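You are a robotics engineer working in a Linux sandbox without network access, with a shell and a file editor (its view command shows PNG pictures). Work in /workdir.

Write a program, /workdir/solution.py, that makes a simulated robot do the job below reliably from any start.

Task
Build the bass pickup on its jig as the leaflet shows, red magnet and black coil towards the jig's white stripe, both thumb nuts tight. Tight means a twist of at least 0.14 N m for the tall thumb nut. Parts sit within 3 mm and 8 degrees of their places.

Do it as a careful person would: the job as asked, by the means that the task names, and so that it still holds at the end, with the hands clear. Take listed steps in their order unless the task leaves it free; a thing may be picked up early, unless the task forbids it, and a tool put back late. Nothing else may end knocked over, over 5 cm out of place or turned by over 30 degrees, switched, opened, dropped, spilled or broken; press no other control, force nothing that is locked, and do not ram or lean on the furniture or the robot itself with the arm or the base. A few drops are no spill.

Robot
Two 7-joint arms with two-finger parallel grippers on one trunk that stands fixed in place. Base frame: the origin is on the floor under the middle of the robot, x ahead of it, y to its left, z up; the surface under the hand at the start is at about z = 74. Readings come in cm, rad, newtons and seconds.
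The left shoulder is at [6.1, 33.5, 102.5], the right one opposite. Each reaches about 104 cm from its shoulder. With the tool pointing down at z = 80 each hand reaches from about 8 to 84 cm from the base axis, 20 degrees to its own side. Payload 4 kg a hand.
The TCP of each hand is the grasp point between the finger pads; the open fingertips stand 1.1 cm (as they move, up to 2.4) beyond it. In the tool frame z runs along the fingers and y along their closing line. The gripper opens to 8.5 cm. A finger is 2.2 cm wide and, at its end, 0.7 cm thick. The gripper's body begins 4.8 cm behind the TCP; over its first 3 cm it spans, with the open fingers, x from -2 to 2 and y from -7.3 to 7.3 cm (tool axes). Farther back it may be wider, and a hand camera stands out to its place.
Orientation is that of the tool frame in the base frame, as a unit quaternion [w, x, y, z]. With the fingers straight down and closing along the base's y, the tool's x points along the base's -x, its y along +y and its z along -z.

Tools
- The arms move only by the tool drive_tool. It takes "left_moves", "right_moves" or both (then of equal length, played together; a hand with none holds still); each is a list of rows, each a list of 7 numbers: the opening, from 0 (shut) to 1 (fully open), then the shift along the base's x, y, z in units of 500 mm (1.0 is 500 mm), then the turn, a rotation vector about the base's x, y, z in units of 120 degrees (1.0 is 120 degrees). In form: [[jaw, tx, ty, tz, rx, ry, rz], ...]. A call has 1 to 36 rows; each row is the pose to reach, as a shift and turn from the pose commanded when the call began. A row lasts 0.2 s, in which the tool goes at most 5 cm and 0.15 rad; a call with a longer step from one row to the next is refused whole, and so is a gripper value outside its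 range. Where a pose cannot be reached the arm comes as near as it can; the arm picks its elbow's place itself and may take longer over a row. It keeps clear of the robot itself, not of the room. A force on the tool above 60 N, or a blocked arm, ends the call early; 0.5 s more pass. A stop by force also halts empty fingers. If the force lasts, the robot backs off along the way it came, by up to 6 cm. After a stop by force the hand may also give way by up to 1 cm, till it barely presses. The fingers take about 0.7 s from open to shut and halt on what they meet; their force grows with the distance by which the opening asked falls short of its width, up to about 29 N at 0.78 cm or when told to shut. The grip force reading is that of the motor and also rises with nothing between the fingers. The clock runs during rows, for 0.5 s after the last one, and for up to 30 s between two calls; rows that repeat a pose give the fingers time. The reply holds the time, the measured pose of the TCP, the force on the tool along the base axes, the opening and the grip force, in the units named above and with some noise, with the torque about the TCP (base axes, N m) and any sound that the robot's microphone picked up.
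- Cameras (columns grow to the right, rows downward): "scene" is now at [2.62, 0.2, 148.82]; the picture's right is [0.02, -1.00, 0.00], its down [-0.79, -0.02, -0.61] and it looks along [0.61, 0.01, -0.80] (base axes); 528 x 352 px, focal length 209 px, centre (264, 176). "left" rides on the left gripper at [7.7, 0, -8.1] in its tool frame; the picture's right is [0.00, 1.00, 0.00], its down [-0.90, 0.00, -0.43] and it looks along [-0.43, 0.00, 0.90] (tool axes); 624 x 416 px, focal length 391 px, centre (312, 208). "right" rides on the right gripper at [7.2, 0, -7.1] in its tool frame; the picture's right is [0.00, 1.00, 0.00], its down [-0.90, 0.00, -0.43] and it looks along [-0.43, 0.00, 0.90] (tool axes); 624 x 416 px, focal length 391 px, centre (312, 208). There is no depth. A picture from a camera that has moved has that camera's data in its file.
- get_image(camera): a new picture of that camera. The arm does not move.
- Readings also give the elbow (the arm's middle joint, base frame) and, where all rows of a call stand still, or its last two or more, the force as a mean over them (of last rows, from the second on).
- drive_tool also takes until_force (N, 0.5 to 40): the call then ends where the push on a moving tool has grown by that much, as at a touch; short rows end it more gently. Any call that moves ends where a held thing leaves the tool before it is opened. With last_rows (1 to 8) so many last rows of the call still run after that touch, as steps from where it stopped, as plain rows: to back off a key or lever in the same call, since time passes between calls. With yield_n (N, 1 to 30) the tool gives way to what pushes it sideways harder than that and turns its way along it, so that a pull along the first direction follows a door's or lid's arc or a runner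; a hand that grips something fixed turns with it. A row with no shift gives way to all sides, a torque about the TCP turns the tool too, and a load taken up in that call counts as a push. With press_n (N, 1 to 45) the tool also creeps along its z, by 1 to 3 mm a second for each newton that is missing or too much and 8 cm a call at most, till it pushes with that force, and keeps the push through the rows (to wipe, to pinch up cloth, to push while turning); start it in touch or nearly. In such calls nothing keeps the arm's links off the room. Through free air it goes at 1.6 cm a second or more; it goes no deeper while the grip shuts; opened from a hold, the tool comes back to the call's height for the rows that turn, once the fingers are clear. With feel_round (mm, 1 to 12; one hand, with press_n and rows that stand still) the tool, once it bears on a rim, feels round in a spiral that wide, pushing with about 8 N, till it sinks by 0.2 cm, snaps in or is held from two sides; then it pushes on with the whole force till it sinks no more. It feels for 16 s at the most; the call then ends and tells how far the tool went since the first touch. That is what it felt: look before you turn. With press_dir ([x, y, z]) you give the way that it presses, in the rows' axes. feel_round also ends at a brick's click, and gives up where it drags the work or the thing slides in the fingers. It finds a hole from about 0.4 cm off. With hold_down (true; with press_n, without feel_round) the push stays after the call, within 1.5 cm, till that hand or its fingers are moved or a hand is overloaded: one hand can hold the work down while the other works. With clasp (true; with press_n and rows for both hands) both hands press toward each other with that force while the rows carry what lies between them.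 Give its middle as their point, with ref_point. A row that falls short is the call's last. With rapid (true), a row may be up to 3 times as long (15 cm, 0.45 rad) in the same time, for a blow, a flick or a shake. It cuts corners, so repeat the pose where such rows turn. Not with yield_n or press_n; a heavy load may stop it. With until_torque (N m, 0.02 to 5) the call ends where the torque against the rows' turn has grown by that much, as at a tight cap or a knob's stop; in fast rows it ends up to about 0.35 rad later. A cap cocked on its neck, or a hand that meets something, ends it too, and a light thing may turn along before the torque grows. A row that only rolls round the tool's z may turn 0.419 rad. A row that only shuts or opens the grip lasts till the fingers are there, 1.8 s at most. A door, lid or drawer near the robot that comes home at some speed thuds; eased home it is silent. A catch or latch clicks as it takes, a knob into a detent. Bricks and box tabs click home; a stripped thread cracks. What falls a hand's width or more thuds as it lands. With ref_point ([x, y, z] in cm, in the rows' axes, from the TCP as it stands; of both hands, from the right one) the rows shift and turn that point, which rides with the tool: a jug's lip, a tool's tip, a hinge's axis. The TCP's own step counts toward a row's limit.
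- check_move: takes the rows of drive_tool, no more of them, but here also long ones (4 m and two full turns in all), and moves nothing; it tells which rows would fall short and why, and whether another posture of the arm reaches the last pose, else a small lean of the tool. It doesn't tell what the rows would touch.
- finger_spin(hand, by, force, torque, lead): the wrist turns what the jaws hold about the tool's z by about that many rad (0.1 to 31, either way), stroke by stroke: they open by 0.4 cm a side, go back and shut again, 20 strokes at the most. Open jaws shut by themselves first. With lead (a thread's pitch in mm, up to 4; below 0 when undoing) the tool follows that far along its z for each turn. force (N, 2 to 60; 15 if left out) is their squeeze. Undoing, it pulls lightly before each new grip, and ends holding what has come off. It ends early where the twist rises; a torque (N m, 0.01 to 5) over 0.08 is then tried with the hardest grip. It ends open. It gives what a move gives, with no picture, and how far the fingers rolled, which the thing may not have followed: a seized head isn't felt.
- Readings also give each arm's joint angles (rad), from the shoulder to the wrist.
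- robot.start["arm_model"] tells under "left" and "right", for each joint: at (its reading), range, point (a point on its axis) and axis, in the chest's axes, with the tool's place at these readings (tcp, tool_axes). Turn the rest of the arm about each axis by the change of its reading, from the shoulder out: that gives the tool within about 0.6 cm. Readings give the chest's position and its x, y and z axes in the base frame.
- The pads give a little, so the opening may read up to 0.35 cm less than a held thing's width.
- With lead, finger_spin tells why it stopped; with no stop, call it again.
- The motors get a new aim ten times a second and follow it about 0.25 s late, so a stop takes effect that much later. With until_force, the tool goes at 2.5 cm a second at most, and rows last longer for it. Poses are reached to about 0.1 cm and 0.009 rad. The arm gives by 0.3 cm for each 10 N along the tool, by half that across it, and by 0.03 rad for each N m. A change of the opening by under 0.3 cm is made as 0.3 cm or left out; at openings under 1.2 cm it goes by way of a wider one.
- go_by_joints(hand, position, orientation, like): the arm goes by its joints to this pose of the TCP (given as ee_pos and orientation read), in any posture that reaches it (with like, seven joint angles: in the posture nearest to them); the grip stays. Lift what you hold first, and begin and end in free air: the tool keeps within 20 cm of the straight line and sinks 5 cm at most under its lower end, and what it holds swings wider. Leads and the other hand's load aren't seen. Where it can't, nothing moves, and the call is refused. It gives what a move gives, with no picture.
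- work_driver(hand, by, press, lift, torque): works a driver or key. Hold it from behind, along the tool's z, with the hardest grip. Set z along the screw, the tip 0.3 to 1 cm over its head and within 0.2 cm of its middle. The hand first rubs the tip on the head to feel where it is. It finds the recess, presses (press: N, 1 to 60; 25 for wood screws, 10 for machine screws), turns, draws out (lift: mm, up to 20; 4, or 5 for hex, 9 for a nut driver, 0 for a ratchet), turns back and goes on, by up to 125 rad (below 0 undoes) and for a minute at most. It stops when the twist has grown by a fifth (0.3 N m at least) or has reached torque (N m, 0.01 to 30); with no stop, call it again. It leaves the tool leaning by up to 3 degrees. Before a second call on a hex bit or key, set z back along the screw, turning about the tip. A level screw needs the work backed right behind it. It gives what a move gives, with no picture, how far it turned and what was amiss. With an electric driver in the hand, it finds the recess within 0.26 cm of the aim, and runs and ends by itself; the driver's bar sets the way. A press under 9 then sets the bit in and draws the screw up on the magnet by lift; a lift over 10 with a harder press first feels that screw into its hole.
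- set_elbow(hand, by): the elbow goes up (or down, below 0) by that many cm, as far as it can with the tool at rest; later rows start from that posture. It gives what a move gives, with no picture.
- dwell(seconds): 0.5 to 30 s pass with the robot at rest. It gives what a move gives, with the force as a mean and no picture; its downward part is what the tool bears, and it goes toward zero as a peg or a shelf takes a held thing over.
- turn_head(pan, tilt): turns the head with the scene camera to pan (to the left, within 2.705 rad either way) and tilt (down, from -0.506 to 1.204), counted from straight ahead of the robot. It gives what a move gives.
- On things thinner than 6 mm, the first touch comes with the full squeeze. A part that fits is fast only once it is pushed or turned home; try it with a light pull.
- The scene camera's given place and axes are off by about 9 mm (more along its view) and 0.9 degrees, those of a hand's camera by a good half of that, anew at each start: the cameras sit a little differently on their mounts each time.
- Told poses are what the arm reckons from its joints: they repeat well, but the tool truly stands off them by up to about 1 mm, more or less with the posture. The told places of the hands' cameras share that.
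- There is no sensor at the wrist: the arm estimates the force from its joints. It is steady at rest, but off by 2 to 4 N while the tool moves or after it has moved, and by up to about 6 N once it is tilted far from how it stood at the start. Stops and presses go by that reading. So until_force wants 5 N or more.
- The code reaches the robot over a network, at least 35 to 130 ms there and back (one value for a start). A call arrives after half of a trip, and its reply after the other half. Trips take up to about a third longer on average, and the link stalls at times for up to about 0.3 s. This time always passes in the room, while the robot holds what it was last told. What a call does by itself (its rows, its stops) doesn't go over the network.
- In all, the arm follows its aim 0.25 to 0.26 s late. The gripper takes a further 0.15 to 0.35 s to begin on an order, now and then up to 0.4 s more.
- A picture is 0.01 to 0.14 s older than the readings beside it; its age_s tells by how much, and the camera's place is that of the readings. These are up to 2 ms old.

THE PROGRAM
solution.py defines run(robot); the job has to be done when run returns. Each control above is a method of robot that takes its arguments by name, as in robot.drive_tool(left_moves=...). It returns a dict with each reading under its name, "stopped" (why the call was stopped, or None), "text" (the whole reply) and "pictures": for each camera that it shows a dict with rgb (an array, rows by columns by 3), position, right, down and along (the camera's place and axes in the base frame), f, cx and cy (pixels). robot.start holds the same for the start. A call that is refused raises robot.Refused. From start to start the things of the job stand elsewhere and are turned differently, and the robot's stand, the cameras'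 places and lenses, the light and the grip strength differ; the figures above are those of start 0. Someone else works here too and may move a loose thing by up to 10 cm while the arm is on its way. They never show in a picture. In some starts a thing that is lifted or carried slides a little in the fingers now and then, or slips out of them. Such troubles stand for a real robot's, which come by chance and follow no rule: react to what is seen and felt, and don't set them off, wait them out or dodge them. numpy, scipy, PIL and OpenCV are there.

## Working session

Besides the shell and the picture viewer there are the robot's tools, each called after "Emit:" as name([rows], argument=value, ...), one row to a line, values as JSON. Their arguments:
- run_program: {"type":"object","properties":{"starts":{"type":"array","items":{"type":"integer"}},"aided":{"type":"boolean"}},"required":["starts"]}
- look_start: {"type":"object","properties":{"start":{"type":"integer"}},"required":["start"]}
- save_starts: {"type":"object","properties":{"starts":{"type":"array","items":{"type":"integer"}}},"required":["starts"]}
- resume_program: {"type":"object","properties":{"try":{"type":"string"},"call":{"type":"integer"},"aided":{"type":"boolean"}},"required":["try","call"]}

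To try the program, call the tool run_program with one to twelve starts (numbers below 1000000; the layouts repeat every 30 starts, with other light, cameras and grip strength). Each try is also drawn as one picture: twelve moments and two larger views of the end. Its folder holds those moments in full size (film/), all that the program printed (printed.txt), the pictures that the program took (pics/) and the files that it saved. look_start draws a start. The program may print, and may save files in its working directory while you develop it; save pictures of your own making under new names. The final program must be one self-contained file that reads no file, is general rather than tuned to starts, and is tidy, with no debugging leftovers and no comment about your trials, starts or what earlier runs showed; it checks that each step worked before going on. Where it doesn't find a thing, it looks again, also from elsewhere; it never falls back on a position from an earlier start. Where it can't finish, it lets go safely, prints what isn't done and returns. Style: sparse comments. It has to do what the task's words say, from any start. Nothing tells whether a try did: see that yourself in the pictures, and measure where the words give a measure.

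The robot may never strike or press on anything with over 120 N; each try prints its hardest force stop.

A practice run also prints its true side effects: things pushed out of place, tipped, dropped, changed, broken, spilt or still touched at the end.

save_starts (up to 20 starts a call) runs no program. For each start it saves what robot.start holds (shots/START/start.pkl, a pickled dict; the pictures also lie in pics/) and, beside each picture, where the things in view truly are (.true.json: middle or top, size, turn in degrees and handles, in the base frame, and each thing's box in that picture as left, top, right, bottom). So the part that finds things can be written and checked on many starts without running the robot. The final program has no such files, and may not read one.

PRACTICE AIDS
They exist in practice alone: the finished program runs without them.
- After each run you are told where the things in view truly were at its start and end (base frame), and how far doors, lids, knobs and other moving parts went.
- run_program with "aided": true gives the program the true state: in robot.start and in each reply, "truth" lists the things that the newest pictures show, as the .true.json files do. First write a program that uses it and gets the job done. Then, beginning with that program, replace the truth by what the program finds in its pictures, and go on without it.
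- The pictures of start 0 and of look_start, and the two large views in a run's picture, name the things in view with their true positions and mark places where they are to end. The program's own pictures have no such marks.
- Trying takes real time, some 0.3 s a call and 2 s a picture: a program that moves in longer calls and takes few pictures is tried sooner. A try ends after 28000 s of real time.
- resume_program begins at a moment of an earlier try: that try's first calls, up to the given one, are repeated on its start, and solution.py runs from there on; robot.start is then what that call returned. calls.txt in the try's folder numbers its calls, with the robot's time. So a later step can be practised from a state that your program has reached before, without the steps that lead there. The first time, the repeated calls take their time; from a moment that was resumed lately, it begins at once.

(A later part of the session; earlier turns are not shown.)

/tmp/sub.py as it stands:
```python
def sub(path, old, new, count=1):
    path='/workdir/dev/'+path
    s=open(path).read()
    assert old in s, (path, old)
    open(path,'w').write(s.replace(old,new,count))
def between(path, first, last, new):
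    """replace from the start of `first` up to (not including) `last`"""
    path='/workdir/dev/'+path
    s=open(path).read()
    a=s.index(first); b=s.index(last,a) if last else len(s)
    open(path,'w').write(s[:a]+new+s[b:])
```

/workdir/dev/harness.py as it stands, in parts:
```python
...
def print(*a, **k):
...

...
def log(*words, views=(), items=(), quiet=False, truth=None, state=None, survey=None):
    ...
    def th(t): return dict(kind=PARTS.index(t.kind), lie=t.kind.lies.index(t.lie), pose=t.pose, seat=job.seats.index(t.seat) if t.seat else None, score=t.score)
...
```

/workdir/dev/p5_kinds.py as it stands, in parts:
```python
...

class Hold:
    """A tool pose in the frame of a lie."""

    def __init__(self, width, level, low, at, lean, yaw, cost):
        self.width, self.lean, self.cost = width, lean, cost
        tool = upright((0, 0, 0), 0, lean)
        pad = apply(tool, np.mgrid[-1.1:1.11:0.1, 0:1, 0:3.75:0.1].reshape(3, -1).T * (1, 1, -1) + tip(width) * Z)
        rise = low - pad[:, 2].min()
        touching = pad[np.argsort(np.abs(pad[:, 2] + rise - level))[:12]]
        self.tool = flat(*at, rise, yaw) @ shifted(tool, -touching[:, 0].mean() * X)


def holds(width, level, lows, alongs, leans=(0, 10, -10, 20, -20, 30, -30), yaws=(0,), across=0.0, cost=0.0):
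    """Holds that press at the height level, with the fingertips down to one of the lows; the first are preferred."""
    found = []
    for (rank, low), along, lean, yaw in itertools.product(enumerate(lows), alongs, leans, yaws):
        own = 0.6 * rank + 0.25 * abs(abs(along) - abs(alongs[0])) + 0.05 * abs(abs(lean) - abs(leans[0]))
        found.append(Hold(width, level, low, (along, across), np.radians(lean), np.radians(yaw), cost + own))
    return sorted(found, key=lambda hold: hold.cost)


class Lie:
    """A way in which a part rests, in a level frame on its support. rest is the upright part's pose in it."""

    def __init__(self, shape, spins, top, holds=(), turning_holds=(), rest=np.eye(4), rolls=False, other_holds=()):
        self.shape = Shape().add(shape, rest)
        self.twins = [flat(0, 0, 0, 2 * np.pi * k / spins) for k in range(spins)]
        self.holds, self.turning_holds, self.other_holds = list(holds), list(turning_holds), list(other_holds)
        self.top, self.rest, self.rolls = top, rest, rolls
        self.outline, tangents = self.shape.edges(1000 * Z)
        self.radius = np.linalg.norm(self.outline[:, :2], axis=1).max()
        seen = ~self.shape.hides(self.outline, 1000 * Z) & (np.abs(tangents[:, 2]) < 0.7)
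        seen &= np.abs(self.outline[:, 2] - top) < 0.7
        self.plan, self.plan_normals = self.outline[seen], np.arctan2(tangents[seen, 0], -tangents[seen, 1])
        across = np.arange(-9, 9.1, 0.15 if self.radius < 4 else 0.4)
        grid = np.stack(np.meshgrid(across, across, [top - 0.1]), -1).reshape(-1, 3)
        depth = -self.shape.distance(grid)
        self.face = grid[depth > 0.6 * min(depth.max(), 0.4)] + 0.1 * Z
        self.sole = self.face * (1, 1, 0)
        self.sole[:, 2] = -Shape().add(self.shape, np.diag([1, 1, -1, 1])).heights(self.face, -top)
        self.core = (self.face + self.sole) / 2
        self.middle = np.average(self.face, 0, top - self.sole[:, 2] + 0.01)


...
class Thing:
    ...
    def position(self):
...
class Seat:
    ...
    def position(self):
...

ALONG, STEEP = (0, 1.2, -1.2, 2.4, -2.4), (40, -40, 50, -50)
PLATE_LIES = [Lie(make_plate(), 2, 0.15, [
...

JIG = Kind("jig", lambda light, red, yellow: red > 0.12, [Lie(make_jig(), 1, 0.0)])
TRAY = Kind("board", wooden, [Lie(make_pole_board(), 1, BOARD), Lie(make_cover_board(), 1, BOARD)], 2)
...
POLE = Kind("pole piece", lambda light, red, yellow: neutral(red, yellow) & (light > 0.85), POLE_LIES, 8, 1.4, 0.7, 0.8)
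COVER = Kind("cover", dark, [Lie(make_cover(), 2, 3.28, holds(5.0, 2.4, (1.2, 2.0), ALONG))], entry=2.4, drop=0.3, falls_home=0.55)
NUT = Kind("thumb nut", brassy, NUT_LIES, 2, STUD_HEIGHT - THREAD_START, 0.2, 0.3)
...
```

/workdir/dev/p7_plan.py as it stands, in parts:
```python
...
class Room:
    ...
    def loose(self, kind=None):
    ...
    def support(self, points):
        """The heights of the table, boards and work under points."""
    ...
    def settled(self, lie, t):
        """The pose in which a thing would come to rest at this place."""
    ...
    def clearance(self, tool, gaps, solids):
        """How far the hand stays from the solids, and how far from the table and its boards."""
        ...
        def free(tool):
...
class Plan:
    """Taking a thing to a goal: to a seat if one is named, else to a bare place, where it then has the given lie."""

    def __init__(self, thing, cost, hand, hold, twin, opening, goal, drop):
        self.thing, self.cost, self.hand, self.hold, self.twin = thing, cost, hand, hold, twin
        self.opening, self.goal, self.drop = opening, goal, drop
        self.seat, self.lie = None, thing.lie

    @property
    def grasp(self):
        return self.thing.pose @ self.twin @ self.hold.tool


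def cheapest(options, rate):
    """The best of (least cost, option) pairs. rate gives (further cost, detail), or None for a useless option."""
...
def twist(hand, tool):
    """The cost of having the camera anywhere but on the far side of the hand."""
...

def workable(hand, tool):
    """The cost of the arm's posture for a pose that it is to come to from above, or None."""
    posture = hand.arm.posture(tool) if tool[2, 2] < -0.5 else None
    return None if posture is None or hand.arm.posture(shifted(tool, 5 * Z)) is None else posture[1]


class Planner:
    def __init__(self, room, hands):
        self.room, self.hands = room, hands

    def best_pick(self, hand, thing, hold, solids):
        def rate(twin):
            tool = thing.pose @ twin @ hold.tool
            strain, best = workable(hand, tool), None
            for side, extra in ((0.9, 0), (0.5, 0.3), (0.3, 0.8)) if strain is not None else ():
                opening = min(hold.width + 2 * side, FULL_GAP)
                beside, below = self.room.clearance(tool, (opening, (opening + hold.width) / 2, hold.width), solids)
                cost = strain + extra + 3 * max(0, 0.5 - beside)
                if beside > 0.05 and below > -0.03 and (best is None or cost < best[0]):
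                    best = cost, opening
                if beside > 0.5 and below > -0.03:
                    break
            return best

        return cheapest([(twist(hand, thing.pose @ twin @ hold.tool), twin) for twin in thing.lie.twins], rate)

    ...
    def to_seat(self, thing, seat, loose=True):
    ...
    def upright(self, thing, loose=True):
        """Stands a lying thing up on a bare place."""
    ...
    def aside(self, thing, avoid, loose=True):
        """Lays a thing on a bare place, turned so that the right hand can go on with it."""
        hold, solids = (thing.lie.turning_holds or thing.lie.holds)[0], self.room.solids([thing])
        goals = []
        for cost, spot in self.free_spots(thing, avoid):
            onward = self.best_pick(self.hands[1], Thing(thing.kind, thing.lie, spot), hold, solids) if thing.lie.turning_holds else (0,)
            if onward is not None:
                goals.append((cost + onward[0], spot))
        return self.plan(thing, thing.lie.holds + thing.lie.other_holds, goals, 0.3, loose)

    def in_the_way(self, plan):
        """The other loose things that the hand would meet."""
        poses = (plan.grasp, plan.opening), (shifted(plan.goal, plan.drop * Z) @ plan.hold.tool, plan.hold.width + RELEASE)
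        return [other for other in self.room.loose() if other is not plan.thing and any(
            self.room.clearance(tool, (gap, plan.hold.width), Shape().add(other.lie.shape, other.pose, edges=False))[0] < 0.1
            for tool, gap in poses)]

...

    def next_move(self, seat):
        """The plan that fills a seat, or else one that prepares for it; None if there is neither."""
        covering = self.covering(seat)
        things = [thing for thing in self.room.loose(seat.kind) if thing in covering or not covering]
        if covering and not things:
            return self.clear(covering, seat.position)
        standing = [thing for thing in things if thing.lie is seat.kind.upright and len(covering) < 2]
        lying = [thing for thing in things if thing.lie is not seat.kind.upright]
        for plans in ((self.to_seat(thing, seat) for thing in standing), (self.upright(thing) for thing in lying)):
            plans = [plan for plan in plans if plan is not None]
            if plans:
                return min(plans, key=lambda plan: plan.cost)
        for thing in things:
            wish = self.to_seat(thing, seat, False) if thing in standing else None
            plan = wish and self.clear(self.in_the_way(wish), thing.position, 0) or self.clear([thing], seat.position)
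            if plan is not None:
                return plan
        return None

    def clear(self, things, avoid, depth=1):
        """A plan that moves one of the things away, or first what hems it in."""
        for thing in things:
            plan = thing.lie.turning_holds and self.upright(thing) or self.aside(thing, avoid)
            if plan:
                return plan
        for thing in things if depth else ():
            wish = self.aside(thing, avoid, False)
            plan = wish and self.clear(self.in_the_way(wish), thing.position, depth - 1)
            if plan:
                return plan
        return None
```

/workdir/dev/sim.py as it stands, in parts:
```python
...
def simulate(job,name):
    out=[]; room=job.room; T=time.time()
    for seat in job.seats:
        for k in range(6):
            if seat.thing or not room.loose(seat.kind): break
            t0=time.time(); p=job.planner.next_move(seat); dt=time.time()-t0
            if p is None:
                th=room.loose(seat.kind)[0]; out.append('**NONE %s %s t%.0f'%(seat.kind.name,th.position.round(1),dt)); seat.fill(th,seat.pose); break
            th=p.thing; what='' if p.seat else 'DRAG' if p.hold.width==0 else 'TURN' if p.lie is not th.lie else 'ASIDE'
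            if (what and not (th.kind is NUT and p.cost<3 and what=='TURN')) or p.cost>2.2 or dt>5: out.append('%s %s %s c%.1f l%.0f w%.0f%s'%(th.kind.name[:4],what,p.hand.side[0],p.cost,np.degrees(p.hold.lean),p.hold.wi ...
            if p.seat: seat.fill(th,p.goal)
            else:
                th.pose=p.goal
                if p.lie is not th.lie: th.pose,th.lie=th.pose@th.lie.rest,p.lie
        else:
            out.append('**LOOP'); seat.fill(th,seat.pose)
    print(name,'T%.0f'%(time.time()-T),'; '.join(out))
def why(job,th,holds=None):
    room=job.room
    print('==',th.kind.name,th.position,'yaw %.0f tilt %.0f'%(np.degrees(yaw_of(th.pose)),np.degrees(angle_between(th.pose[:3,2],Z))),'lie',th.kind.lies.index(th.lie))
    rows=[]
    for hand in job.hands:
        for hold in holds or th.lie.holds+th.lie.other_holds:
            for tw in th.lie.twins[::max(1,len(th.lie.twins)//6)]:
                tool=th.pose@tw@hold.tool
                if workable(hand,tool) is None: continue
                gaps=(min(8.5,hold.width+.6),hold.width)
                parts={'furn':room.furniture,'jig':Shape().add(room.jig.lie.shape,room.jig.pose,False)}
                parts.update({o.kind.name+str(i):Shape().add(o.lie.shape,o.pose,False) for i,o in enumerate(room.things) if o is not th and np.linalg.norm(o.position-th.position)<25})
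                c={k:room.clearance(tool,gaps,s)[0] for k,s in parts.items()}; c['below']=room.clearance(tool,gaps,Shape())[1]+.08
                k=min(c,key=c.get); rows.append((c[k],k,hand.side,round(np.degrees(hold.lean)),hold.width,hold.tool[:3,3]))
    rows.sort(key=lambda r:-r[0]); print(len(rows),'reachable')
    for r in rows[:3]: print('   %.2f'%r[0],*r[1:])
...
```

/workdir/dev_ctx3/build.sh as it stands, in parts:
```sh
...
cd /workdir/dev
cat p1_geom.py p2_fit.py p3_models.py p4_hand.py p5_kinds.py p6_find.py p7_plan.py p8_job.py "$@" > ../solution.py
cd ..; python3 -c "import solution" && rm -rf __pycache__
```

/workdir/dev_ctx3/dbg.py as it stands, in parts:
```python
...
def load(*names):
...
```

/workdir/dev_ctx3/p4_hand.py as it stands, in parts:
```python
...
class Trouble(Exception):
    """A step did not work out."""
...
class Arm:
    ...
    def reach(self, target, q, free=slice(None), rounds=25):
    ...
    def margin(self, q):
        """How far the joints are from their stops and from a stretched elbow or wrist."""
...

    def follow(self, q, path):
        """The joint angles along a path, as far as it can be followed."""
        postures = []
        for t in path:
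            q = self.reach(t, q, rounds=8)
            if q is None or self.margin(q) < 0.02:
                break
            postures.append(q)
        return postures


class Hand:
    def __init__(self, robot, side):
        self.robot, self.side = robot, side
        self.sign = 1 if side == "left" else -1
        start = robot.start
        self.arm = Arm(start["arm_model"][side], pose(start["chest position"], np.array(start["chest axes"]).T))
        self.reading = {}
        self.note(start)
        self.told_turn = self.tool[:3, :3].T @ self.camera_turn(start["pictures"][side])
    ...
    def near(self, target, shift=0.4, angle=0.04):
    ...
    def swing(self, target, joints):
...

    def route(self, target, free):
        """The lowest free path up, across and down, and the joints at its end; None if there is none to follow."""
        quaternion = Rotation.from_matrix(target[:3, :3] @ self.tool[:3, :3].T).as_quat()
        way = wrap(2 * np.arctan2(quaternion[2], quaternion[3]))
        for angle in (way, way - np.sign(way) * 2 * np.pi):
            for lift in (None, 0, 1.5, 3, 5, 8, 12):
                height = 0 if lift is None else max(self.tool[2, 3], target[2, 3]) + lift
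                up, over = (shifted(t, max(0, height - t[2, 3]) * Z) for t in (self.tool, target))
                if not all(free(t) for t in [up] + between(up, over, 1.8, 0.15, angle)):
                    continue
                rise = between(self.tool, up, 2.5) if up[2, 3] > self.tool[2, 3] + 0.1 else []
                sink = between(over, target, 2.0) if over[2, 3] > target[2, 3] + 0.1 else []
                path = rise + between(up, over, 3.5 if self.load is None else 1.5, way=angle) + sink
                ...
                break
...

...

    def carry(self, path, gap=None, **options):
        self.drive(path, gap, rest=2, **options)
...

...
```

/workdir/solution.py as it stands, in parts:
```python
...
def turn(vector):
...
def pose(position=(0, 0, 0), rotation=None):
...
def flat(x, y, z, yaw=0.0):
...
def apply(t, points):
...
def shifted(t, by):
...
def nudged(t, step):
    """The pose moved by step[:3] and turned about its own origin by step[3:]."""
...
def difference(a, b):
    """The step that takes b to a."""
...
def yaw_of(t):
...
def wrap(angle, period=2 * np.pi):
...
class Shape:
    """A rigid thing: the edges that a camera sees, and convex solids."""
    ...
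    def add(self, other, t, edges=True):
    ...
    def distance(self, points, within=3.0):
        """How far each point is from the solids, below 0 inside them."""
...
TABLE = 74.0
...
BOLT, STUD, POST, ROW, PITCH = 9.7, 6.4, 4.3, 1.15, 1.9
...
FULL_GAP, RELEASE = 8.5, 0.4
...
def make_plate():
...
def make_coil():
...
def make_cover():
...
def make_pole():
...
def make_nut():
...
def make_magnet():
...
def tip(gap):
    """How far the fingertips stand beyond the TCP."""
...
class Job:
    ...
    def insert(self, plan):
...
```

```bash
cd /workdir/runs; grep -h "via clearing\|no view" 021_start*/log.txt | cut -c1-150; grep -h "sits" 021_start*/log.txt | cut -c1-100 | awk '{$1="";print}' | sort | head -100
```

```text
c36 via clearing right False 1.01 None [-5.02 -17.75 2.54|0.122 0.437 0.512] 
c43 via clearing left False False None [-0.00 3.58 -0.56|-0.003 0.463 3.103] 
c53 via clearing right False False None [-0.07 7.22 -0.01|0.006 0.000 3.138] 
c313 via clearing right False 1.25 None [0.00 0.00 0.00|0.000 0.000 0.000] 
c405 via clearing right False 1.04 None [22.03 -30.04 0.04|-0.001 -0.002 0.004] 
c414 via clearing left False False None [-1.96 -26.79 -8.58|0.115 -0.430 0.515] 
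c481 via clearing right False 4.53 None [3.58 2.42 -3.07|0.177 -0.427 -0.769] 
c482 no view the right arm finds no way to [ 81. -22.  86.] 
c482 via clearing right False False None [29.18 16.26 -6.63|0.177 -0.425 -0.769] 
c487 via clearing left False 2.39 None [3.55 -32.42 -10.50|0.175 -0.426 0.770] 
c499 via clearing left False False None [3.59 2.38 -3.06|0.177 -0.425 -0.773] 
c503 via clearing left False False None [-51.19 15.07 13.58|0.002 0.896 0.004] 
c526 via clearing right False False None [3.64 2.41 -3.04|0.175 -0.429 -0.775] 
c527 no view the right arm finds no way to [ 81. -52.  86.] 
c539 via clearing right False False None [-34.61 56.48 1.06|0.179 0.428 -0.771] 
c539 no view the right arm finds no way to [ 47. -11.  87.] 
c539 via clearing right False False None [-36.45 58.31 0.10|0.101 0.238 -0.781] 
c539 no view the right arm finds no way to [45. -9. 86.] 
c539 via clearing right False False None [-33.04 57.37 1.06|0.297 0.384 -1.285] 
c539 no view the right arm finds no way to [ 48. -10.  87.] 
c539 via clearing right False False None [-35.52 54.93 1.06|0.061 0.449 -0.257] 
c539 no view the right arm finds no way to [ 46. -12.  87.] 
c539 via clearing right False False None [-23.61 41.48 1.06|0.179 0.428 -0.771] 
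c539 no view the right arm finds no way to [ 58. -26.  87.] 
c539 via clearing right False False None [-25.45 43.31 0.10|0.101 0.238 -0.781] 
c539 no view the right arm finds no way to [ 56. -24.  86.] 
c539 via clearing right False False None [-22.04 42.37 1.06|0.297 0.384 -1.285] 
c539 no view the right arm finds no way to [ 59. -25.  87.] 
c539 via clearing right False False None [-24.52 39.93 1.06|0.061 0.449 -0.257] 
c539 no view the right arm finds no way to [ 57. -27.  87.] 
c539 via clearing right False False None [-23.61 56.48 1.06|0.179 0.428 -0.771] 
c539 no view the right arm finds no way to [ 58. -11.  87.] 
c539 via clearing right False False None [-25.45 58.31 0.10|0.101 0.238 -0.781] 
c539 no view the right arm finds no way to [56. -9. 86.] 
c539 via clearing right False False None [-22.04 57.37 1.06|0.297 0.384 -1.285] 
c539 no view the right arm finds no way to [ 59. -10.  87.] 
c539 via clearing right False False None [-24.52 54.93 1.06|0.061 0.449 -0.257] 
c539 no view the right arm finds no way to [ 57. -12.  87.] 
c539 via clearing right False False None [-12.61 41.48 1.06|0.179 0.428 -0.771] 
c539 no view the right arm finds no way to [ 69. -26.  87.] 
c539 via clearing right False False None [-14.45 43.31 0.10|0.101 0.238 -0.781] 
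c539 no view the right arm finds no way to [ 67. -24.  86.] 
c539 via clearing right False False None [-11.04 42.37 1.06|0.297 0.384 -1.285] 
c539 no view the right arm finds no way to [ 70. -25.  87.] 
c539 via clearing right False False None [-13.52 39.93 1.06|0.061 0.449 -0.257] 
c539 no view the right arm finds no way to [ 68. -27.  87.] 
c539 via clearing right False False None [-12.61 56.48 1.06|0.179 0.428 -0.771] 
c539 no view the right arm finds no way to [ 69. -11.  87.] 
c539 via clearing right False False None [-14.45 58.31 0.10|0.101 0.238 -0.781] 
c539 no view the right arm finds no way to [67. -9. 86.] 
c539 via clearing right False False None [-11.04 57.37 1.06|0.297 0.384 -1.285] 
c539 no view the right arm finds no way to [ 70. -10.  87.] 
c539 via clearing right False False None [-13.52 54.93 1.06|0.061 0.449 -0.257] 
c539 no view the right arm finds no way to [ 68. -12.  87.] 
c539 via clearing right False False None [-19.14 54.03 -1.79|0.002 0.002 0.001] 
c539 no view the right arm finds no way to [ 62. -13.  85.] 
c539 via clearing right False False None [-3.45 58.31 0.10|0.101 0.238 -0.781] 
c539 no view the right arm finds no way to [78. -9. 86.] 
c539 via clearing right False False None [-8.14 54.03 -1.79|0.002 0.002 0.001] 
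c539 no view the right arm finds no way to [ 73. -13.  85.] 
c540 via clearing left False 1.19 None [16.58 -33.61 -12.55|-0.178 -0.422 -0.771] 
c581 via clearing right False 2.30 None [-5.50 27.44 -12.52|-0.174 -0.427 -0.775] 
c593 via clearing right False 1.07 None [-49.49 2.42 12.56|0.174 0.424 0.770] 
c596 via clearing left False False None [-11.90 -36.03 -15.42|0.001 -0.894 -0.002] 
c597 no view the left arm finds no way to [18.  2. 85.] 
c0 via clearing right False 1.13 None [-17.37 1.51 -1.17|0.003 0.006 -3.140] 
c33 via clearing right False 1.14 None [-12.99 -0.05 0.00|0.002 -0.005 0.000] 
c56 via clearing left False False None [53.76 -12.06 -14.40|0.211 -0.438 0.700] 
c65 via clearing left True False None [-24.17 -38.30 2.59|-0.050 -0.041 -2.297] 
c140 via clearing left False 1.08 None [-26.64 47.78 14.71|-0.004 -0.002 1.569] 
c360 via clearing right False 1.11 None [-6.43 -10.13 -0.72|0.749 -0.141 -0.354] 
c400 via clearing right True 1.05 None [-23.17 4.51 -0.54|-0.001 -0.002 -1.833] 
c36 via clearing right False 1.15 None [-4.99 -17.68 2.56|0.112 0.438 0.516] 
c151 via clearing left False False None [-1.64 -0.43 0.10|-0.010 -0.617 -2.650] 
c165 via clearing left False False None [-1.65 -0.40 0.11|-0.022 -0.623 -2.641] 
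c207 via clearing left False False None [-1.62 -0.50 0.05|-0.007 -0.620 -2.642] 
c225 via clearing left True False None [-15.43 -23.57 1.20|-0.004 -0.003 3.139] 
c262 via clearing right False False None [-3.70 -3.21 -1.03|-0.043 -0.198 0.787] 
c269 via clearing right False 3.12 None [-3.81 -3.08 -0.93|-0.048 -0.201 0.785] 
c276 via clearing right False 3.10 None [-3.79 -3.07 -0.95|-0.041 -0.197 0.775] 
c283 via clearing right False 3.07 None [-3.80 -3.16 -0.98|-0.051 -0.199 0.787] 
c290 via clearing right False 3.00 None [-3.65 -3.29 -0.99|-0.041 -0.202 0.778] 
c295 via clearing right False 1.35 None [3.77 -5.28 -3.01|-0.106 0.181 0.724] 
c301 via clearing right False False None [-3.80 -3.02 -1.02|-0.052 -0.196 0.781] 
c309 via clearing right False 3.02 None [7.55 -14.95 -1.04|-0.003 -0.201 0.001] 
c319 via clearing right False 1.31 None [11.03 -29.96 0.02|-0.004 -0.001 0.001] 
c337 via clearing right False 1.29 None [-43.52 -1.68 0.05|-0.002 0.001 0.521] 
c356 via clearing left False 1.04 None [7.59 0.03 -1.05|0.000 -0.202 -0.006] 
c362 via clearing left False 1.94 None [-41.57 10.01 8.65|0.000 0.446 -0.002] 
c367 via clearing right False False None [0.42 46.85 0.01|-0.005 -0.004 -0.526] 
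c373 via clearing right False False None [11.03 -60.09 0.00|-0.002 -0.003 0.002] 
c379 via clearing right False 1.02 None [-19.53 23.96 8.64|-0.002 0.448 0.006] 
c384 via clearing left False 2.24 None [10.94 14.92 0.03|-0.003 -0.002 0.007] 
c405 via clearing right False False None [-7.41 17.49 -3.10|0.177 -0.426 -0.766] 
c406 no view the right arm finds no way to [ 70. -22.  86.] 
c409 via clearing right False False None [-3.73 -3.24 -0.98|-0.039 -0.198 0.778] 
c424 via clearing right False False None [-4.00 -14.43 2.77|-0.205 0.414 0.902] 
c430 via clearing right False False None [-3.82 -3.06 -1.01|-0.049 -0.192 0.780] 
c434 via clearing right False 1.90 None [-34.58 -12.43 9.75|-0.039 0.639 -0.124] 
c36 via clearing right False 1.12 None [-5.02 -17.72 2.58|0.114 0.435 0.514] 
c67 via clearing left False 1.65 None [-5.78 -1.98 -0.92|-0.151 -0.151 1.128] 
c74 via clearing left False 1.40 None [2.13 5.24 0.04|-0.003 -0.001 -1.913] 
c80 via clearing left False 1.01 None [-10.67 -6.17 1.04|0.021 0.196 0.217] 
c80 no view the left arm finds no way to [61. 13. 91.] 
c80 via clearing left False 2.36 None [-14.06 -6.17 0.00|-0.001 -0.003 0.217] 
c80 no view the left arm finds no way to [57. 13. 90.] 
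c82 via clearing left False 1.32 None [-0.44 13.20 0.04|0.004 0.003 0.523] 
c90 via clearing left False False None [3.82 -14.97 -3.30|0.003 -0.448 -0.001] 
c94 via clearing left False 1.02 None [7.21 15.03 3.31|-0.002 0.454 -0.000] 
c107 via clearing right False False None [3.83 -14.97 -3.27|-0.004 -0.449 0.005] 
c114 via clearing left False 2.20 None [-1.96 -26.82 -8.61|0.108 -0.432 0.520] 
c149 via clearing right False 1.35 None [-32.48 -1.73 -0.04|0.000 0.002 0.530] 
c171 via clearing right False 1.11 None [-52.52 24.00 8.62|-0.006 0.450 -0.002] 
c237 via clearing right False False None [3.55 2.46 -3.01|0.165 -0.427 -0.777] 
c238 no view the right arm finds no way to [ 81. -52.  86.] 
c248 via clearing right False 1.10 None [4.48 0.90 -3.02|0.059 -0.446 -0.263] 
c249 no view the right arm finds no way to [ 81. -67.  86.] 
c256 via clearing left False False None [4.55 -32.50 -2.81|-0.179 -0.425 0.770] 
c260 via clearing left False False None [4.65 19.40 1.90|0.099 0.232 -0.785] 
c267 via clearing left False 1.27 None [-3.75 -17.04 -0.07|-0.001 0.002 0.836] 
c273 via clearing left False 1.85 None [-5.75 -2.10 -1.04|-0.154 -0.150 1.131] 
c277 via clearing left False 1.91 None [-41.27 18.80 9.64|0.071 0.647 0.206] 
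 sits base plate 0.07 0.10 [-0.01 -0.04 0.18] 0.02 0.00
 sits base plate 0.07 0.11 [-0.01 -0.03 0.15] 0.02 0.00
 sits base plate 0.07 0.12 [-0. -0.03 0.08] 0.01 0.00
 sits base plate 0.09 0.09 [-0. -0.02 0.04] 0.01 0.00
 sits base plate 0.11 1.49 [-0.31 0.03 0.07] 0.03 0.04
 sits base plate 0.18 1.69 [-0.21 0.28 -0.34] 0.11 0.01
 sits base plate 0.19 2.59 [-0. 0.04 0.29] 0.02 0.00
 sits base plate 0.19 2.60 [0. 0.04 0.3 ] 0.02 0.00
 sits base plate 0.67 2.12 [ 0.12 -0.22 0.07] 0.01 0.00
 sits base plate 0.77 1.88 [-0.02 -0.01 -0.03] 0.00 0.00
 sits base plate 0.77 1.90 [ 0.12 -0.2 0.04] 0.01 0.00
 sits base plate 0.79 2.78 [ 0.01 -0.02 -0.01] 0.00 0.00
 sits base plate 0.81 0.73 [-0.03 -0.01 0.12] 0.01 0.01
 sits base plate 0.83 1.78 [ 0.1 -0.03 0.01] 0.00 0.00
 sits black coil 0.00 0.00 [0. 0. 0.] 0.00 0.00
 sits black coil 0.00 0.00 [0. 0. 0.] 0.00 0.00
 sits black coil 0.00 0.00 [0. 0. 0.] 0.00 0.00
 sits black coil 0.00 0.00 [0. 0. 0.] 0.00 0.00
 sits black coil 0.00 0.00 [0. 0. 0.] 0.00 0.00
 sits black coil 0.00 0.00 [0. 0. 0.] 0.00 0.00
 sits black coil 0.13 1.22 [-0.22 -0.15 -0.87] 0.03 0.01
 sits black coil 0.14 2.06 [-0.39 -0.1 -0.81] 0.02 0.01
 sits black coil 0.24 0.04 [ 0.02 -0.04 -0.14] 0.01 0.00
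 sits black coil 0.27 0.03 [ 0.03 0.02 -0.04] 0.00 0.01
 sits black coil 0.70 1.84 [ 0.02 -0.01 0.03] 0.00 0.00
 sits black coil 0.74 1.86 [ 0.07 -0. 0.08] 0.01 0.01
 sits blue magnet 0.00 0.00 [0. 0. 0.] 0.00 0.00
 sits blue magnet 0.26 1.55 [ 0.12 -0.07 -0.66] 0.03 0.01
 sits blue magnet 0.79 1.88 [0.08 0.03 0.06] 0.04 0.01
 sits blue magnet 0.79 1.98 [-0.01 -0.01 0.11] 0.04 0.01
 sits blue magnet 0.81 1.38 [ 0.13 -0.01 -0.05] 0.01 0.01
 sits cover 0.65 1.67 [-0.02 0. 0.05] 0.01 0.00
 sits cover 0.70 1.83 [-0.02 0.03 0.14] 0.06 0.00
 sits cream coil 0.11 1.34 [ 0.21 -0.07 -0.1 ] 0.07 0.01
 sits cream coil 0.20 2.51 [ 0.54 -0.07 0.58] 0.11 0.01
 sits cream coil 0.83 1.70 [ 0.02 -0. 0.03] 0.01 0.00
 sits cream coil 0.86 1.70 [ 0.06 -0.01 0.09] 0.01 0.01
 sits pole piece 0.40 1.13 [0.06 0.07 0.06] 0.00 0.00
 sits pole piece 0.41 1.13 [ 0.04 -0.01 0.04] 0.00 0.00
 sits pole piece 0.42 3.00 [0.06 0.01 0.04] 0.00 0.00
 sits pole piece 0.44 1.22 [ 0.08 -0.07 0.15] 0.00 0.00
 sits pole piece 0.44 2.89 [ 0.09 -0.05 0.07] 0.00 0.00
 sits pole piece 0.44 2.89 [0.01 0.01 0.03] 0.00 0.00
 sits pole piece 0.45 1.13 [0.03 0.04 0.04] 0.00 0.00
 sits pole piece 0.45 2.93 [0.1 0.03 0.04] 0.00 0.00
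 sits pole piece 0.48 2.74 [0.01 0.02 0.02] 0.00 0.00
 sits pole piece 0.49 1.04 [-0.09 -0.01 -0.06] 0.00 0.00
 sits pole piece 0.49 2.74 [0.1 0.04 0.03] 0.00 0.00
 sits pole piece 0.51 1.13 [0.03 0.05 0.11] 0.00 0.00
 sits pole piece 0.51 2.72 [ 0.11 0.03 -0.02] 0.00 0.00
 sits pole piece 0.51 2.76 [0.09 0.01 0.01] 0.00 0.00
 sits pole piece 0.52 1.09 [-0.1 0.04 -0.03] 0.00 0.00
 sits pole piece 0.52 1.13 [ 0.05 -0.01 0.02] 0.00 0.00
 sits pole piece 0.52 1.13 [ 0.07 -0.04 0.08] 0.00 0.00
 sits pole piece 0.57 1.04 [-0.08 0.11 -0.06] 0.01 0.00
 sits pole piece 0.60 1.14 [-0.08 0.1 -0.04] 0.00 0.00
 sits pole piece 0.61 1.12 [-0.07 0.11 -0.02] 0.01 0.00
 sits pole piece 0.63 1.16 [ 0.06 -0.13 0.06] 0.00 0.00
 sits pole piece 0.67 1.60 [-0.03 -0.05 -0.06] 0.00 0.00
 sits pole piece 0.68 1.15 [ 0.08 -0.11 -0.05] 0.00 0.00
 sits pole piece 0.70 1.11 [-0.05 -0.01 0.03] 0.00 0.00
 sits red magnet 0.30 1.26 [ 0.11 -0.1 -0.58] 0.02 0.02
 sits red magnet 0.33 1.44 [ 0.02 -0.08 -0.54] 0.01 0.00
 sits red magnet 0.38 0.78 [-0.09 -0. -0.45] 0.03 0.00
 sits red magnet 0.41 0.20 [-0.12 0.08 -0.41] 0.02 0.00
 sits red magnet 0.65 2.50 [ 0.12 -0.18 0.08] 0.03 0.00
 sits red magnet 0.74 1.35 [ 0.06 -0. -0.01] 0.01 0.01
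 sits red magnet 0.74 1.78 [0.04 0.05 0.04] 0.02 0.00
 sits red magnet 0.74 1.79 [ 0.15 -0.02 0.04] 0.01 0.00
 sits thumb nut 0.61 2.00 [0.13 0.05 0.06] 0.01 0.00
 sits thumb nut 0.65 2.00 [ 0.01 -0.04 0.06] 0.01 0.00
```

```bash
cd /workdir/dev; python3 - <<'E'
import sys; sys.path.insert(0,'/tmp')
from sub import *
between('p4_hand.py','    def follow(self, q, path):','class Hand:','''    def follow(self, q, path):
        """The joint angles at the end of a path; None if it cannot be followed."""
        least = min(0.02, self.margin(q) - 0.03)
        for t in path:
            q = self.reach(t, q, rounds=8)
            if q is None or self.margin(q) < least:
                return None
        return q


''')
between('p4_hand.py','    def route(self','    def carry(self','''    def paths(self, target, free):
        """The lowest free path up, across and down, for either way of turning."""
        quaternion = Rotation.from_matrix(target[:3, :3] @ self.tool[:3, :3].T).as_quat()
        way = wrap(2 * np.arctan2(quaternion[2], quaternion[3]))
        for angle in (way, way - np.sign(way) * 2 * np.pi):
            for lift in (None, 0, 1.5, 3, 5, 8, 12):
                height = 0 if lift is None else max(self.tool[2, 3], target[2, 3]) + lift
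                up, over = (shifted(t, max(0, height - t[2, 3]) * Z) for t in (self.tool, target))
                if all(free(t) for t in [up] + between(up, over, 1.8, 0.15, angle)):
                    rise = between(self.tool, up, 2.5) if up[2, 3] > self.tool[2, 3] + 0.1 else []
                    sink = between(over, target, 2.0) if over[2, 3] > target[2, 3] + 0.1 else []
                    yield rise + between(up, over, 3.5 if self.load is None else 1.5, way=angle) + sink
                    break

    def glide(self, target, free, gap, posture, leeway):
        """Goes to a pose if a free path leaves the arm near the given posture. False if it is not there afterwards."""
        for path in self.paths(target, free):
            joints = self.arm.follow(self.joints, path)
            if joints is not None and np.abs(joints - posture).max() < leeway:
                self.carry(path, gap)
                return self.near(target, 0.5, 0.05)
        return False

    def travel(self, target, free, gap=None):
        """Takes the tool to a pose through the poses that count as free, if need be by way of a clear place."""
        goal = self.arm.posture(target)
        if goal is None:
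            raise Trouble(f"the {self.side} arm cannot reach {target[:3, 3].round()}")
        if self.glide(target, free, gap, goal[0], 1.5):
            return
        log("via clearing", self.side, self.load is not None, self.stopped, difference(target, self.tool))
        middle = (self.tool[:3, 3] + target[:3, 3]) / 2
        clearing = np.array([np.clip(middle[0], 42, 52), np.clip(middle[1], -25 if self.sign < 0 else -5, 12), TABLE + 12])
        back = pose(clearing, self.tool[:3, :3])
        high = shifted(self.tool, max(4, TABLE + 19 - self.tool[2, 3]) * Z)
        self.carry(next(self.paths(back, free), None) or between(self.tool, high, 2.0) + between(high, back, 2.0), gap)
        if self.glide(target, free, gap, goal[0], 1.5):
            return
        turned = pose(clearing + 7 * Z, target[:3, :3])
        posture = self.arm.posture(turned)
        if posture is not None and not self.glide(turned, free, gap, posture[0], 0.5):
            self.carry(between(self.tool, pose(turned[:3, 3], self.tool[:3, :3]), 1.5), gap)
            log("swing")
            self.swing(turned, posture[0])
        if not self.glide(target, free, gap, goal[0], np.inf):
            raise Trouble(f"the {self.side} arm finds no way to {target[:3, 3].round()}")

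    def holding(self):
        return self.load is not None and self.gap > max(self.load.width - 0.45, self.load.width / 2)

''')

between('p5_kinds.py','class Hold:','class Lie:','''class Hold:
    """A tool pose in the frame of a lie. It leans about the fingers' closing line and rolls across it."""

    def __init__(self, width, level, low, at, lean, yaw, roll, cost):
        self.width, self.lean, self.cost = width, lean, cost
        tool = upright((0, 0, 0), 0, lean)
        pad = apply(tool, np.mgrid[-1.1:1.11:0.1, 0:1, 0:3.75:0.1].reshape(3, -1).T * (1, 1, -1) + tip(width) * Z)
        rise = low - pad[:, 2].min() - level
        touching = pad[np.argsort(np.abs(pad[:, 2] + rise))[:12]]
        tool = shifted(tool, (-touching[:, 0].mean(), 0, rise))
        self.tool = flat(*at, level, yaw) @ pose(rotation=turn(roll * X)) @ tool


def holds(width, level, lows, alongs, leans=(0, 10, -10, 20, -20, 30, -30), yaws=(0,), across=0.0, rolls=(0,), cost=0.0):
    """Holds that press at the height level, with the fingertips down to one of the lows; the first are preferred."""
    found = []
    for (rank, low), along, lean, yaw, roll in itertools.product(enumerate(lows), alongs, leans, yaws, rolls):
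        own = 0.6 * rank + 0.25 * abs(abs(along) - abs(alongs[0])) + 0.05 * abs(abs(lean) - abs(leans[0]))
        found.append(Hold(width, level, low, (along, across), *np.radians([lean, yaw, roll]), cost + own))
    return sorted(found, key=lambda hold: hold.cost)


def presses(gap, top, alongs=(0,)):
    """Poses with both fingertips on top of a part, to slide it."""
    return holds(gap, top, (top,), alongs, (0, 15, -15, 28, -28), (90,))


''')
between('p5_kinds.py','class Lie:','        self.outline, tangents','''class Lie:
    """A way in which a part rests, in a level frame on its support. rest is the upright part's pose in it.

    Its holds serve to fit it, the turning ones to stand it up, the spare ones only to lay it elsewhere.
    """

    def __init__(self, shape, spins, top, fitting=(), spare=(), sliding=(), turning=(), rest=np.eye(4), rolls=False):
        self.shape = Shape().add(shape, rest)
        self.twins = [flat(0, 0, 0, 2 * np.pi * k / spins) for k in range(spins)]
        self.holds, self.spare_holds, self.presses, self.turning_holds = list(fitting), list(spare), list(sliding), list(turning)
        self.top, self.rest, self.rolls = top, rest, rolls
''')
between('p5_kinds.py','ALONG, STEEP = ','JIG = Kind','''ALONG, STEEP, FEW = (0, 1.2, -1.2, 2.4, -2.4), (40, -40, 50, -50), (0, 20, -20)
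POST_HOLDS = [hold for side in (1, -1) for way, cost in ((15, 0), (35, 0.5), (-5, 0.5))
              for hold in holds(0.38, 1.9, (0.6, 1.2), (POST,), (0, 10, -10, 20, -20), (side * way + 90, side * way - 90),
                                side * ROW, cost=cost)]
END_HOLDS = holds(7.4, 0.7, (0.2, 0.5), (0,), yaws=(90,), cost=1.5)
PLATE_LIES = [Lie(make_plate(), 2, 0.15, POST_HOLDS, sliding=presses(3, 0.4))]
MAGNET_LIES = [
    Lie(make_magnet(), 2, 1.0, holds(1.08, 0.8, (0.4, 0.2, 0.55), ALONG),
        END_HOLDS + holds(1.08, 0.7, (0.2,), ALONG, STEEP, cost=2), presses(3, 1.0)),
    Lie(make_magnet(), 2, 1.08, holds(1.0, 0.8, (0.4, 0.2, 0.55), ALONG), END_HOLDS, presses(3, 1.08),
        holds(7.4, 0.6, (0.12,), (0,), (-50, -54), (-90,), -0.45), pose((0, 0.5, 0.54), turn(np.pi / 2 * X)))]
COIL_LIES = [
    Lie(make_coil(), 2, 1.4, holds(2.15, 1.1, (0.5, 0.8), ALONG),
        holds(2.15, 0.9, (0.3,), ALONG, STEEP, cost=2) + holds(2.3, 0.9, (0.6,), (0, 2, -2), FEW, rolls=(11, -11), cost=2.5),
        presses(3, 1.4, (0, 1.9, -1.9)))]
COVER_LIES = [
    Lie(make_cover(), 2, 3.28, holds(5.0, 2.4, (1.2, 2.0), ALONG),
        holds(5.2, 2.2, (1.4,), (0, 2, -2), FEW, rolls=(10, -10), cost=2.5), presses(3, 3.28))]
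POLE_LIES = [
    Lie(make_pole(), 24, 2.4, holds(0.94, 2.1, (1.5,), (0,), (0, 10, -10, 20, -20)), holds(0.94, 1.9, (1.2,), (0,), (30, 40), cost=1.5)),
    Lie(make_pole(), 2, 0.6, holds(0.94, 0.47, (0.12,), (0, 0.6, -0.6)),
        holds(2.4, 0.47, (0.15, 0.35), (0,), yaws=(90,), cost=1.0) + holds(0.94, 0.47, (0.12,), (0, 0.6, -0.6), STEEP, cost=2),
        presses(0, 0.94), holds(0.94, 0.47, (0.1,), (0.55,), (-48, -52)), pose((-1.2, 0, 0.47), turn(np.pi / 2 * Y)), True)]
NUT_LIES = [
    Lie(make_nut(), 24, 4.58, holds(1.96, 4.1, (3.5,), (0,), (0,)), holds(1.96, 4.0, (3.2,), (0,), (15, 30), cost=1.0)),
    Lie(make_nut(), 1, 0.9, holds(1.96, 1.05, (0.25, 0.6), (1.7, 2.3), yaws=(0, 180)),
        holds(1.96, 1.05, (0.25,), (1.7,), STEEP, (0, 180), cost=2)
        + holds(1.96, 1.05, (0.6,), (1.7,), (0, 20, -20, 35, -35), (0, 180), rolls=(15, -15), cost=1.5)
        + holds(0.92, 0.62, (0.15,), (-1.1, -1.8), yaws=(0, 180), cost=2)
        + holds(4.58, 0.8, (0.62,), (0,), yaws=(90,), rolls=(-8.5,), cost=1.5)
        + holds(4.58, 0.8, (0.62,), (0,), yaws=(-90,), rolls=(8.5,), cost=1.5),
        holds(0, 2.05, (2.05,), (1.5,), (0, 20, 35), range(0, 360, 45)),
        holds(1.96, 1.05, (0.2,), (1.7,), (-44, -50, -38)), pose((-2.3, 0, 0.455), turn(1.422 * Y)), True)]

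''')
sub('p5_kinds.py','''dark, [Lie(make_cover(), 2, 3.28, holds(5.0, 2.4, (1.2, 2.0), ALONG))], entry''','''dark, COVER_LIES, entry''')

sub('p7_plan.py','thing.lie.holds + thing.lie.other_holds','thing.lie.holds + thing.lie.spare_holds')
sub('p7_plan.py','''    def in_the_way(self, plan):''','''    def slide(self, thing):
        """Slides a thing that no hold fits to a place where one does."""
        room, lie = self.room, thing.lie
        solids = room.solids([thing])
        level = flat(*thing.position[:2], apply(thing.pose, lie.middle)[2] - lie.middle[2], yaw_of(thing.pose))

        def gaps(move, share):
            t = nudged(thing.pose, share * move)
            points = apply(t, np.vstack([lie.outline, lie.core]))
            return np.array([solids.distance(points).min(), room.boards.distance(points + 0.15 * Z).min()])

        def rate(move):
            if any((gaps(move, share) < np.minimum(gaps(move, 0), 0.3) - 0.06).any() for share in np.linspace(0.1, 1, 10)):
                return None
            goal = nudged(level, move)
            there = Thing(thing.kind, lie, room.settled(lie, goal))
            pick = cheapest([(hold.cost, (hand, there, hold, solids)) for hand in self.hands for hold in lie.holds[::4] + lie.spare_holds[::3]],
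                            lambda option: self.best_pick(*option))
            press = pick and cheapest([(hold.cost + twist(hand, level @ twin @ hold.tool), (hand, hold, twin))
                                       for hand in self.hands for hold in lie.presses for twin in lie.twins],
                                      lambda option: self.rate_press(*option, (level, nudged(level, move / 2), goal), solids))
            return press and (0.5 * pick[0] + press[0], (*press[1], press[1][1].width, goal, 0.0))

        moves = [(0.2 * length + abs(angle), np.array([length * np.cos(way), length * np.sin(way), 0, 0, 0, angle]))
                 for length in (3, 6) for way in yaw_of(level) + np.arange(8) * np.pi / 4 for angle in ((0,) if lie.rolls else (0, 0.6, -0.6))]
        best = cheapest(moves, rate)
        plan = best and Plan(thing, best[0], *best[2])
        if plan:
            plan.level = level
        return plan

    def rate_press(self, hand, hold, twin, poses, solids):
        strains = [workable(hand, t @ twin @ hold.tool) for t in poses]
        if None in strains or any(self.room.clearance(t @ twin @ hold.tool, [hold.width], solids)[0] < 0.15 for t in poses):
            return None
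        return max(strains), None

    def in_the_way(self, plan):''')
sub('p7_plan.py','''        self.seat, self.lie = None, thing.lie

    @property
    def grasp(self):
        return self.thing.pose @ self.twin @ self.hold.tool''','''        self.seat, self.lie, self.level = None, thing.lie, None

    @property
    def grasp(self):
        return (self.thing.pose if self.level is None else self.level) @ self.twin @ self.hold.tool''')
sub('p7_plan.py','''    """Taking a thing to a goal: to a seat if one is named, else to a bare place, where it then has the given lie."""''',
'''    """Taking a thing to a goal: to a seat if one is named, else to a bare place, where it then has the given lie.

    If level is set, the thing is not lifted but slid from that pose.
    """''')
between('p7_plan.py','    def next_move(self',None,'''    def next_move(self, seat):
        """The plan that fills a seat, or else one that prepares for it; None if there is neither."""
        covering = self.covering(seat)
        things = [thing for thing in self.room.loose(seat.kind) if thing in covering or not covering]
        if covering and not things:
            return self.clear(covering, seat.position)
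        things.sort(key=lambda thing: np.linalg.norm(thing.position - seat.position))
        standing = [thing for thing in things if thing.lie is seat.kind.upright and len(covering) < 2]
        lying = [thing for thing in things if thing.lie is not seat.kind.upright]
        for plans in ((self.to_seat(thing, seat) for thing in standing), (self.upright(thing) for thing in lying)):
            best = None
            for plan in filter(None, plans):
                best = plan if best is None or plan.cost < best.cost else best
                if best.cost < 1.0:
                    break
            if best is not None:
                return best
        for thing in things:
            wish = self.to_seat(thing, seat, False) if thing in standing else None
            plan = wish and self.clear(self.in_the_way(wish), thing.position, 0) or self.clear([thing], seat.position)
            if plan is not None:
                return plan
        return None

    def clear(self, things, avoid, depth=1):
        """A plan that moves one of the things away, or first what hems it in."""
        for thing in things:
            plan = thing.lie.rolls and self.upright(thing) or self.aside(thing, avoid)
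            if plan:
                return plan
        for thing in things if depth else ():
            wish = self.aside(thing, avoid, False)
            plan = wish and self.clear(self.in_the_way(wish), thing.position, depth - 1) or self.slide(thing)
            if plan:
                return plan
        return None
''')
# cheaper tests first
between('p7_plan.py','''            strain, best = workable(hand, tool), None''','''        return cheapest([(twist(hand, thing.pose @ twin''','''            if not in_range(hand, tool):
                return None
            best = None
            for side, extra in ((0.3, 0.8), (0.5, 0.3), (0.9, 0)):
                opening = min(hold.width + 2 * side, FULL_GAP)
                beside, below = self.room.clearance(tool, (opening, hold.width) if best is None else (opening,), solids)
                if beside < 0.05 or below < -0.03:
                    break
                cost = extra + 3 * max(0, 0.5 - beside)
                best = (cost, opening) if best is None or cost < best[0] else best
            strain = best and workable(hand, tool)
            return None if strain is None else (strain + best[0], best[1])

''')
between('p7_plan.py','def workable(','class Planner','''def in_range(hand, tool):
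    return tool[2, 2] < -0.5 and np.linalg.norm(apply(tool, hand.arm.wrist) - hand.arm.shoulder) < hand.arm.span


def workable(hand, tool):
    """The cost of the arm's posture for a pose that it is to come to from above, or None."""
    posture = hand.arm.posture(tool) if in_range(hand, tool) else None
    return None if posture is None or hand.arm.posture(shifted(tool, 5 * Z)) is None else posture[1]


''')
sub('sim.py',"'DRAG' if p.hold.width==0","'DRAG%s'%difference(p.goal,p.level)[[0,1,5]].round(1) if p.level is not None")
sub('sim.py',"th.lie.other_holds","th.lie.spare_holds")
sub('sim.py',"                th.pose=p.goal\n","                th.pose=p.goal if p.level is None else room.settled(th.lie,p.goal)\n")
sub('sim.py',"w%.0f%s'","w%.1f%s'")
E
bash build.sh harness.py; python3 - <<'E'
import sys; sys.path.insert(0,'/workdir')
from solution import *
for h in NUT_LIES[1].spare_holds:
    if h.width>4 and h.lean==0:
        print(h.tool[:3,1], apply(h.tool,[(0,k*2.29,tip(4.58)) for k in (-1,1)]), apply(NUT_LIES[1].rest,[(0,0,0),(0,0,4.58)]))
E
export OMP_NUM_THREADS=1;(timeout 500 python3 sim.py 0 1 7 8 10 6 > /tmp/s1.txt 2>&1 &  timeout 500 python3 sim.py 16 17 18 20 24 26 > /tmp/s2.txt 2>&1; wait); cat /tmp/s1.txt /tmp/s2.txt | cut -d' ' -f2-
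```

```text
c0 [-0.99  0.   -0.15] [[ 2.29 -0.05  0.96]
 [-2.24 -0.05  0.28]] [[-2.3   0.    0.46]
 [ 2.23  0.    1.13]]
c0 [0.99 0.   0.15] [[-2.24  0.05  0.28]
 [ 2.29  0.05  0.96]] [[-2.3   0.    0.46]
 [ 2.23  0.    1.13]]
0 T15 blac DRAG[ 0.3 -6.   0. ] r c1.3 l0 w3.0 t8; thum ASIDE r c3.9 l20 w4.6
1 T8 red  TURN r c2.7 l-50 w7.4
7 T11 crea  l c1.5 l0 w2.1 t6; thum ASIDE r c2.8 l-10 w4.6
8 T12 crea  r c1.4 l0 w2.1 t5; pole TURN r c0.9 l-48 w0.9; thum ASIDE r c3.0 l0 w0.9; thum ASIDE r c3.0 l0 w2.0
10 T7 blue ASIDE r c4.5 l-20 w7.4; crea  r c2.6 l-30 w2.1
6 T7 pole TURN l c1.2 l-48 w0.9; thum ASIDE r c3.2 l-30 w2.0
16 T23 pole ASIDE r c2.0 l0 w0.9; red  ASIDE l c4.5 l30 w1.0; red  TURN r c1.9 l-50 w7.4; crea  l c1.9 l0 w2.1 t11; pole TURN r c0.6 l-48 w0.9
17 T11 cove ASIDE l c4.4 l0 w5.2; thum ASIDE r c1.2 l0 w2.0
18 T13 thum ASIDE r c2.2 l0 w4.6
20 T11 crea DRAG[-1.1  5.9  0.6] r c2.6 l-15 w3.0; thum ASIDE r c2.4 l-10 w2.0
24 T11 blue ASIDE r c4.0 l-50 w1.1; blac DRAG[-0.2 -3.  -0.6] r c3.1 l-15 w3.0; blac  r c3.0 l-30 w2.1; pole TURN r c1.0 l-48 w0.9
26 T11 blac  r c2.2 l-10 w2.1; thum ASIDE r c2.7 l0 w2.0
```

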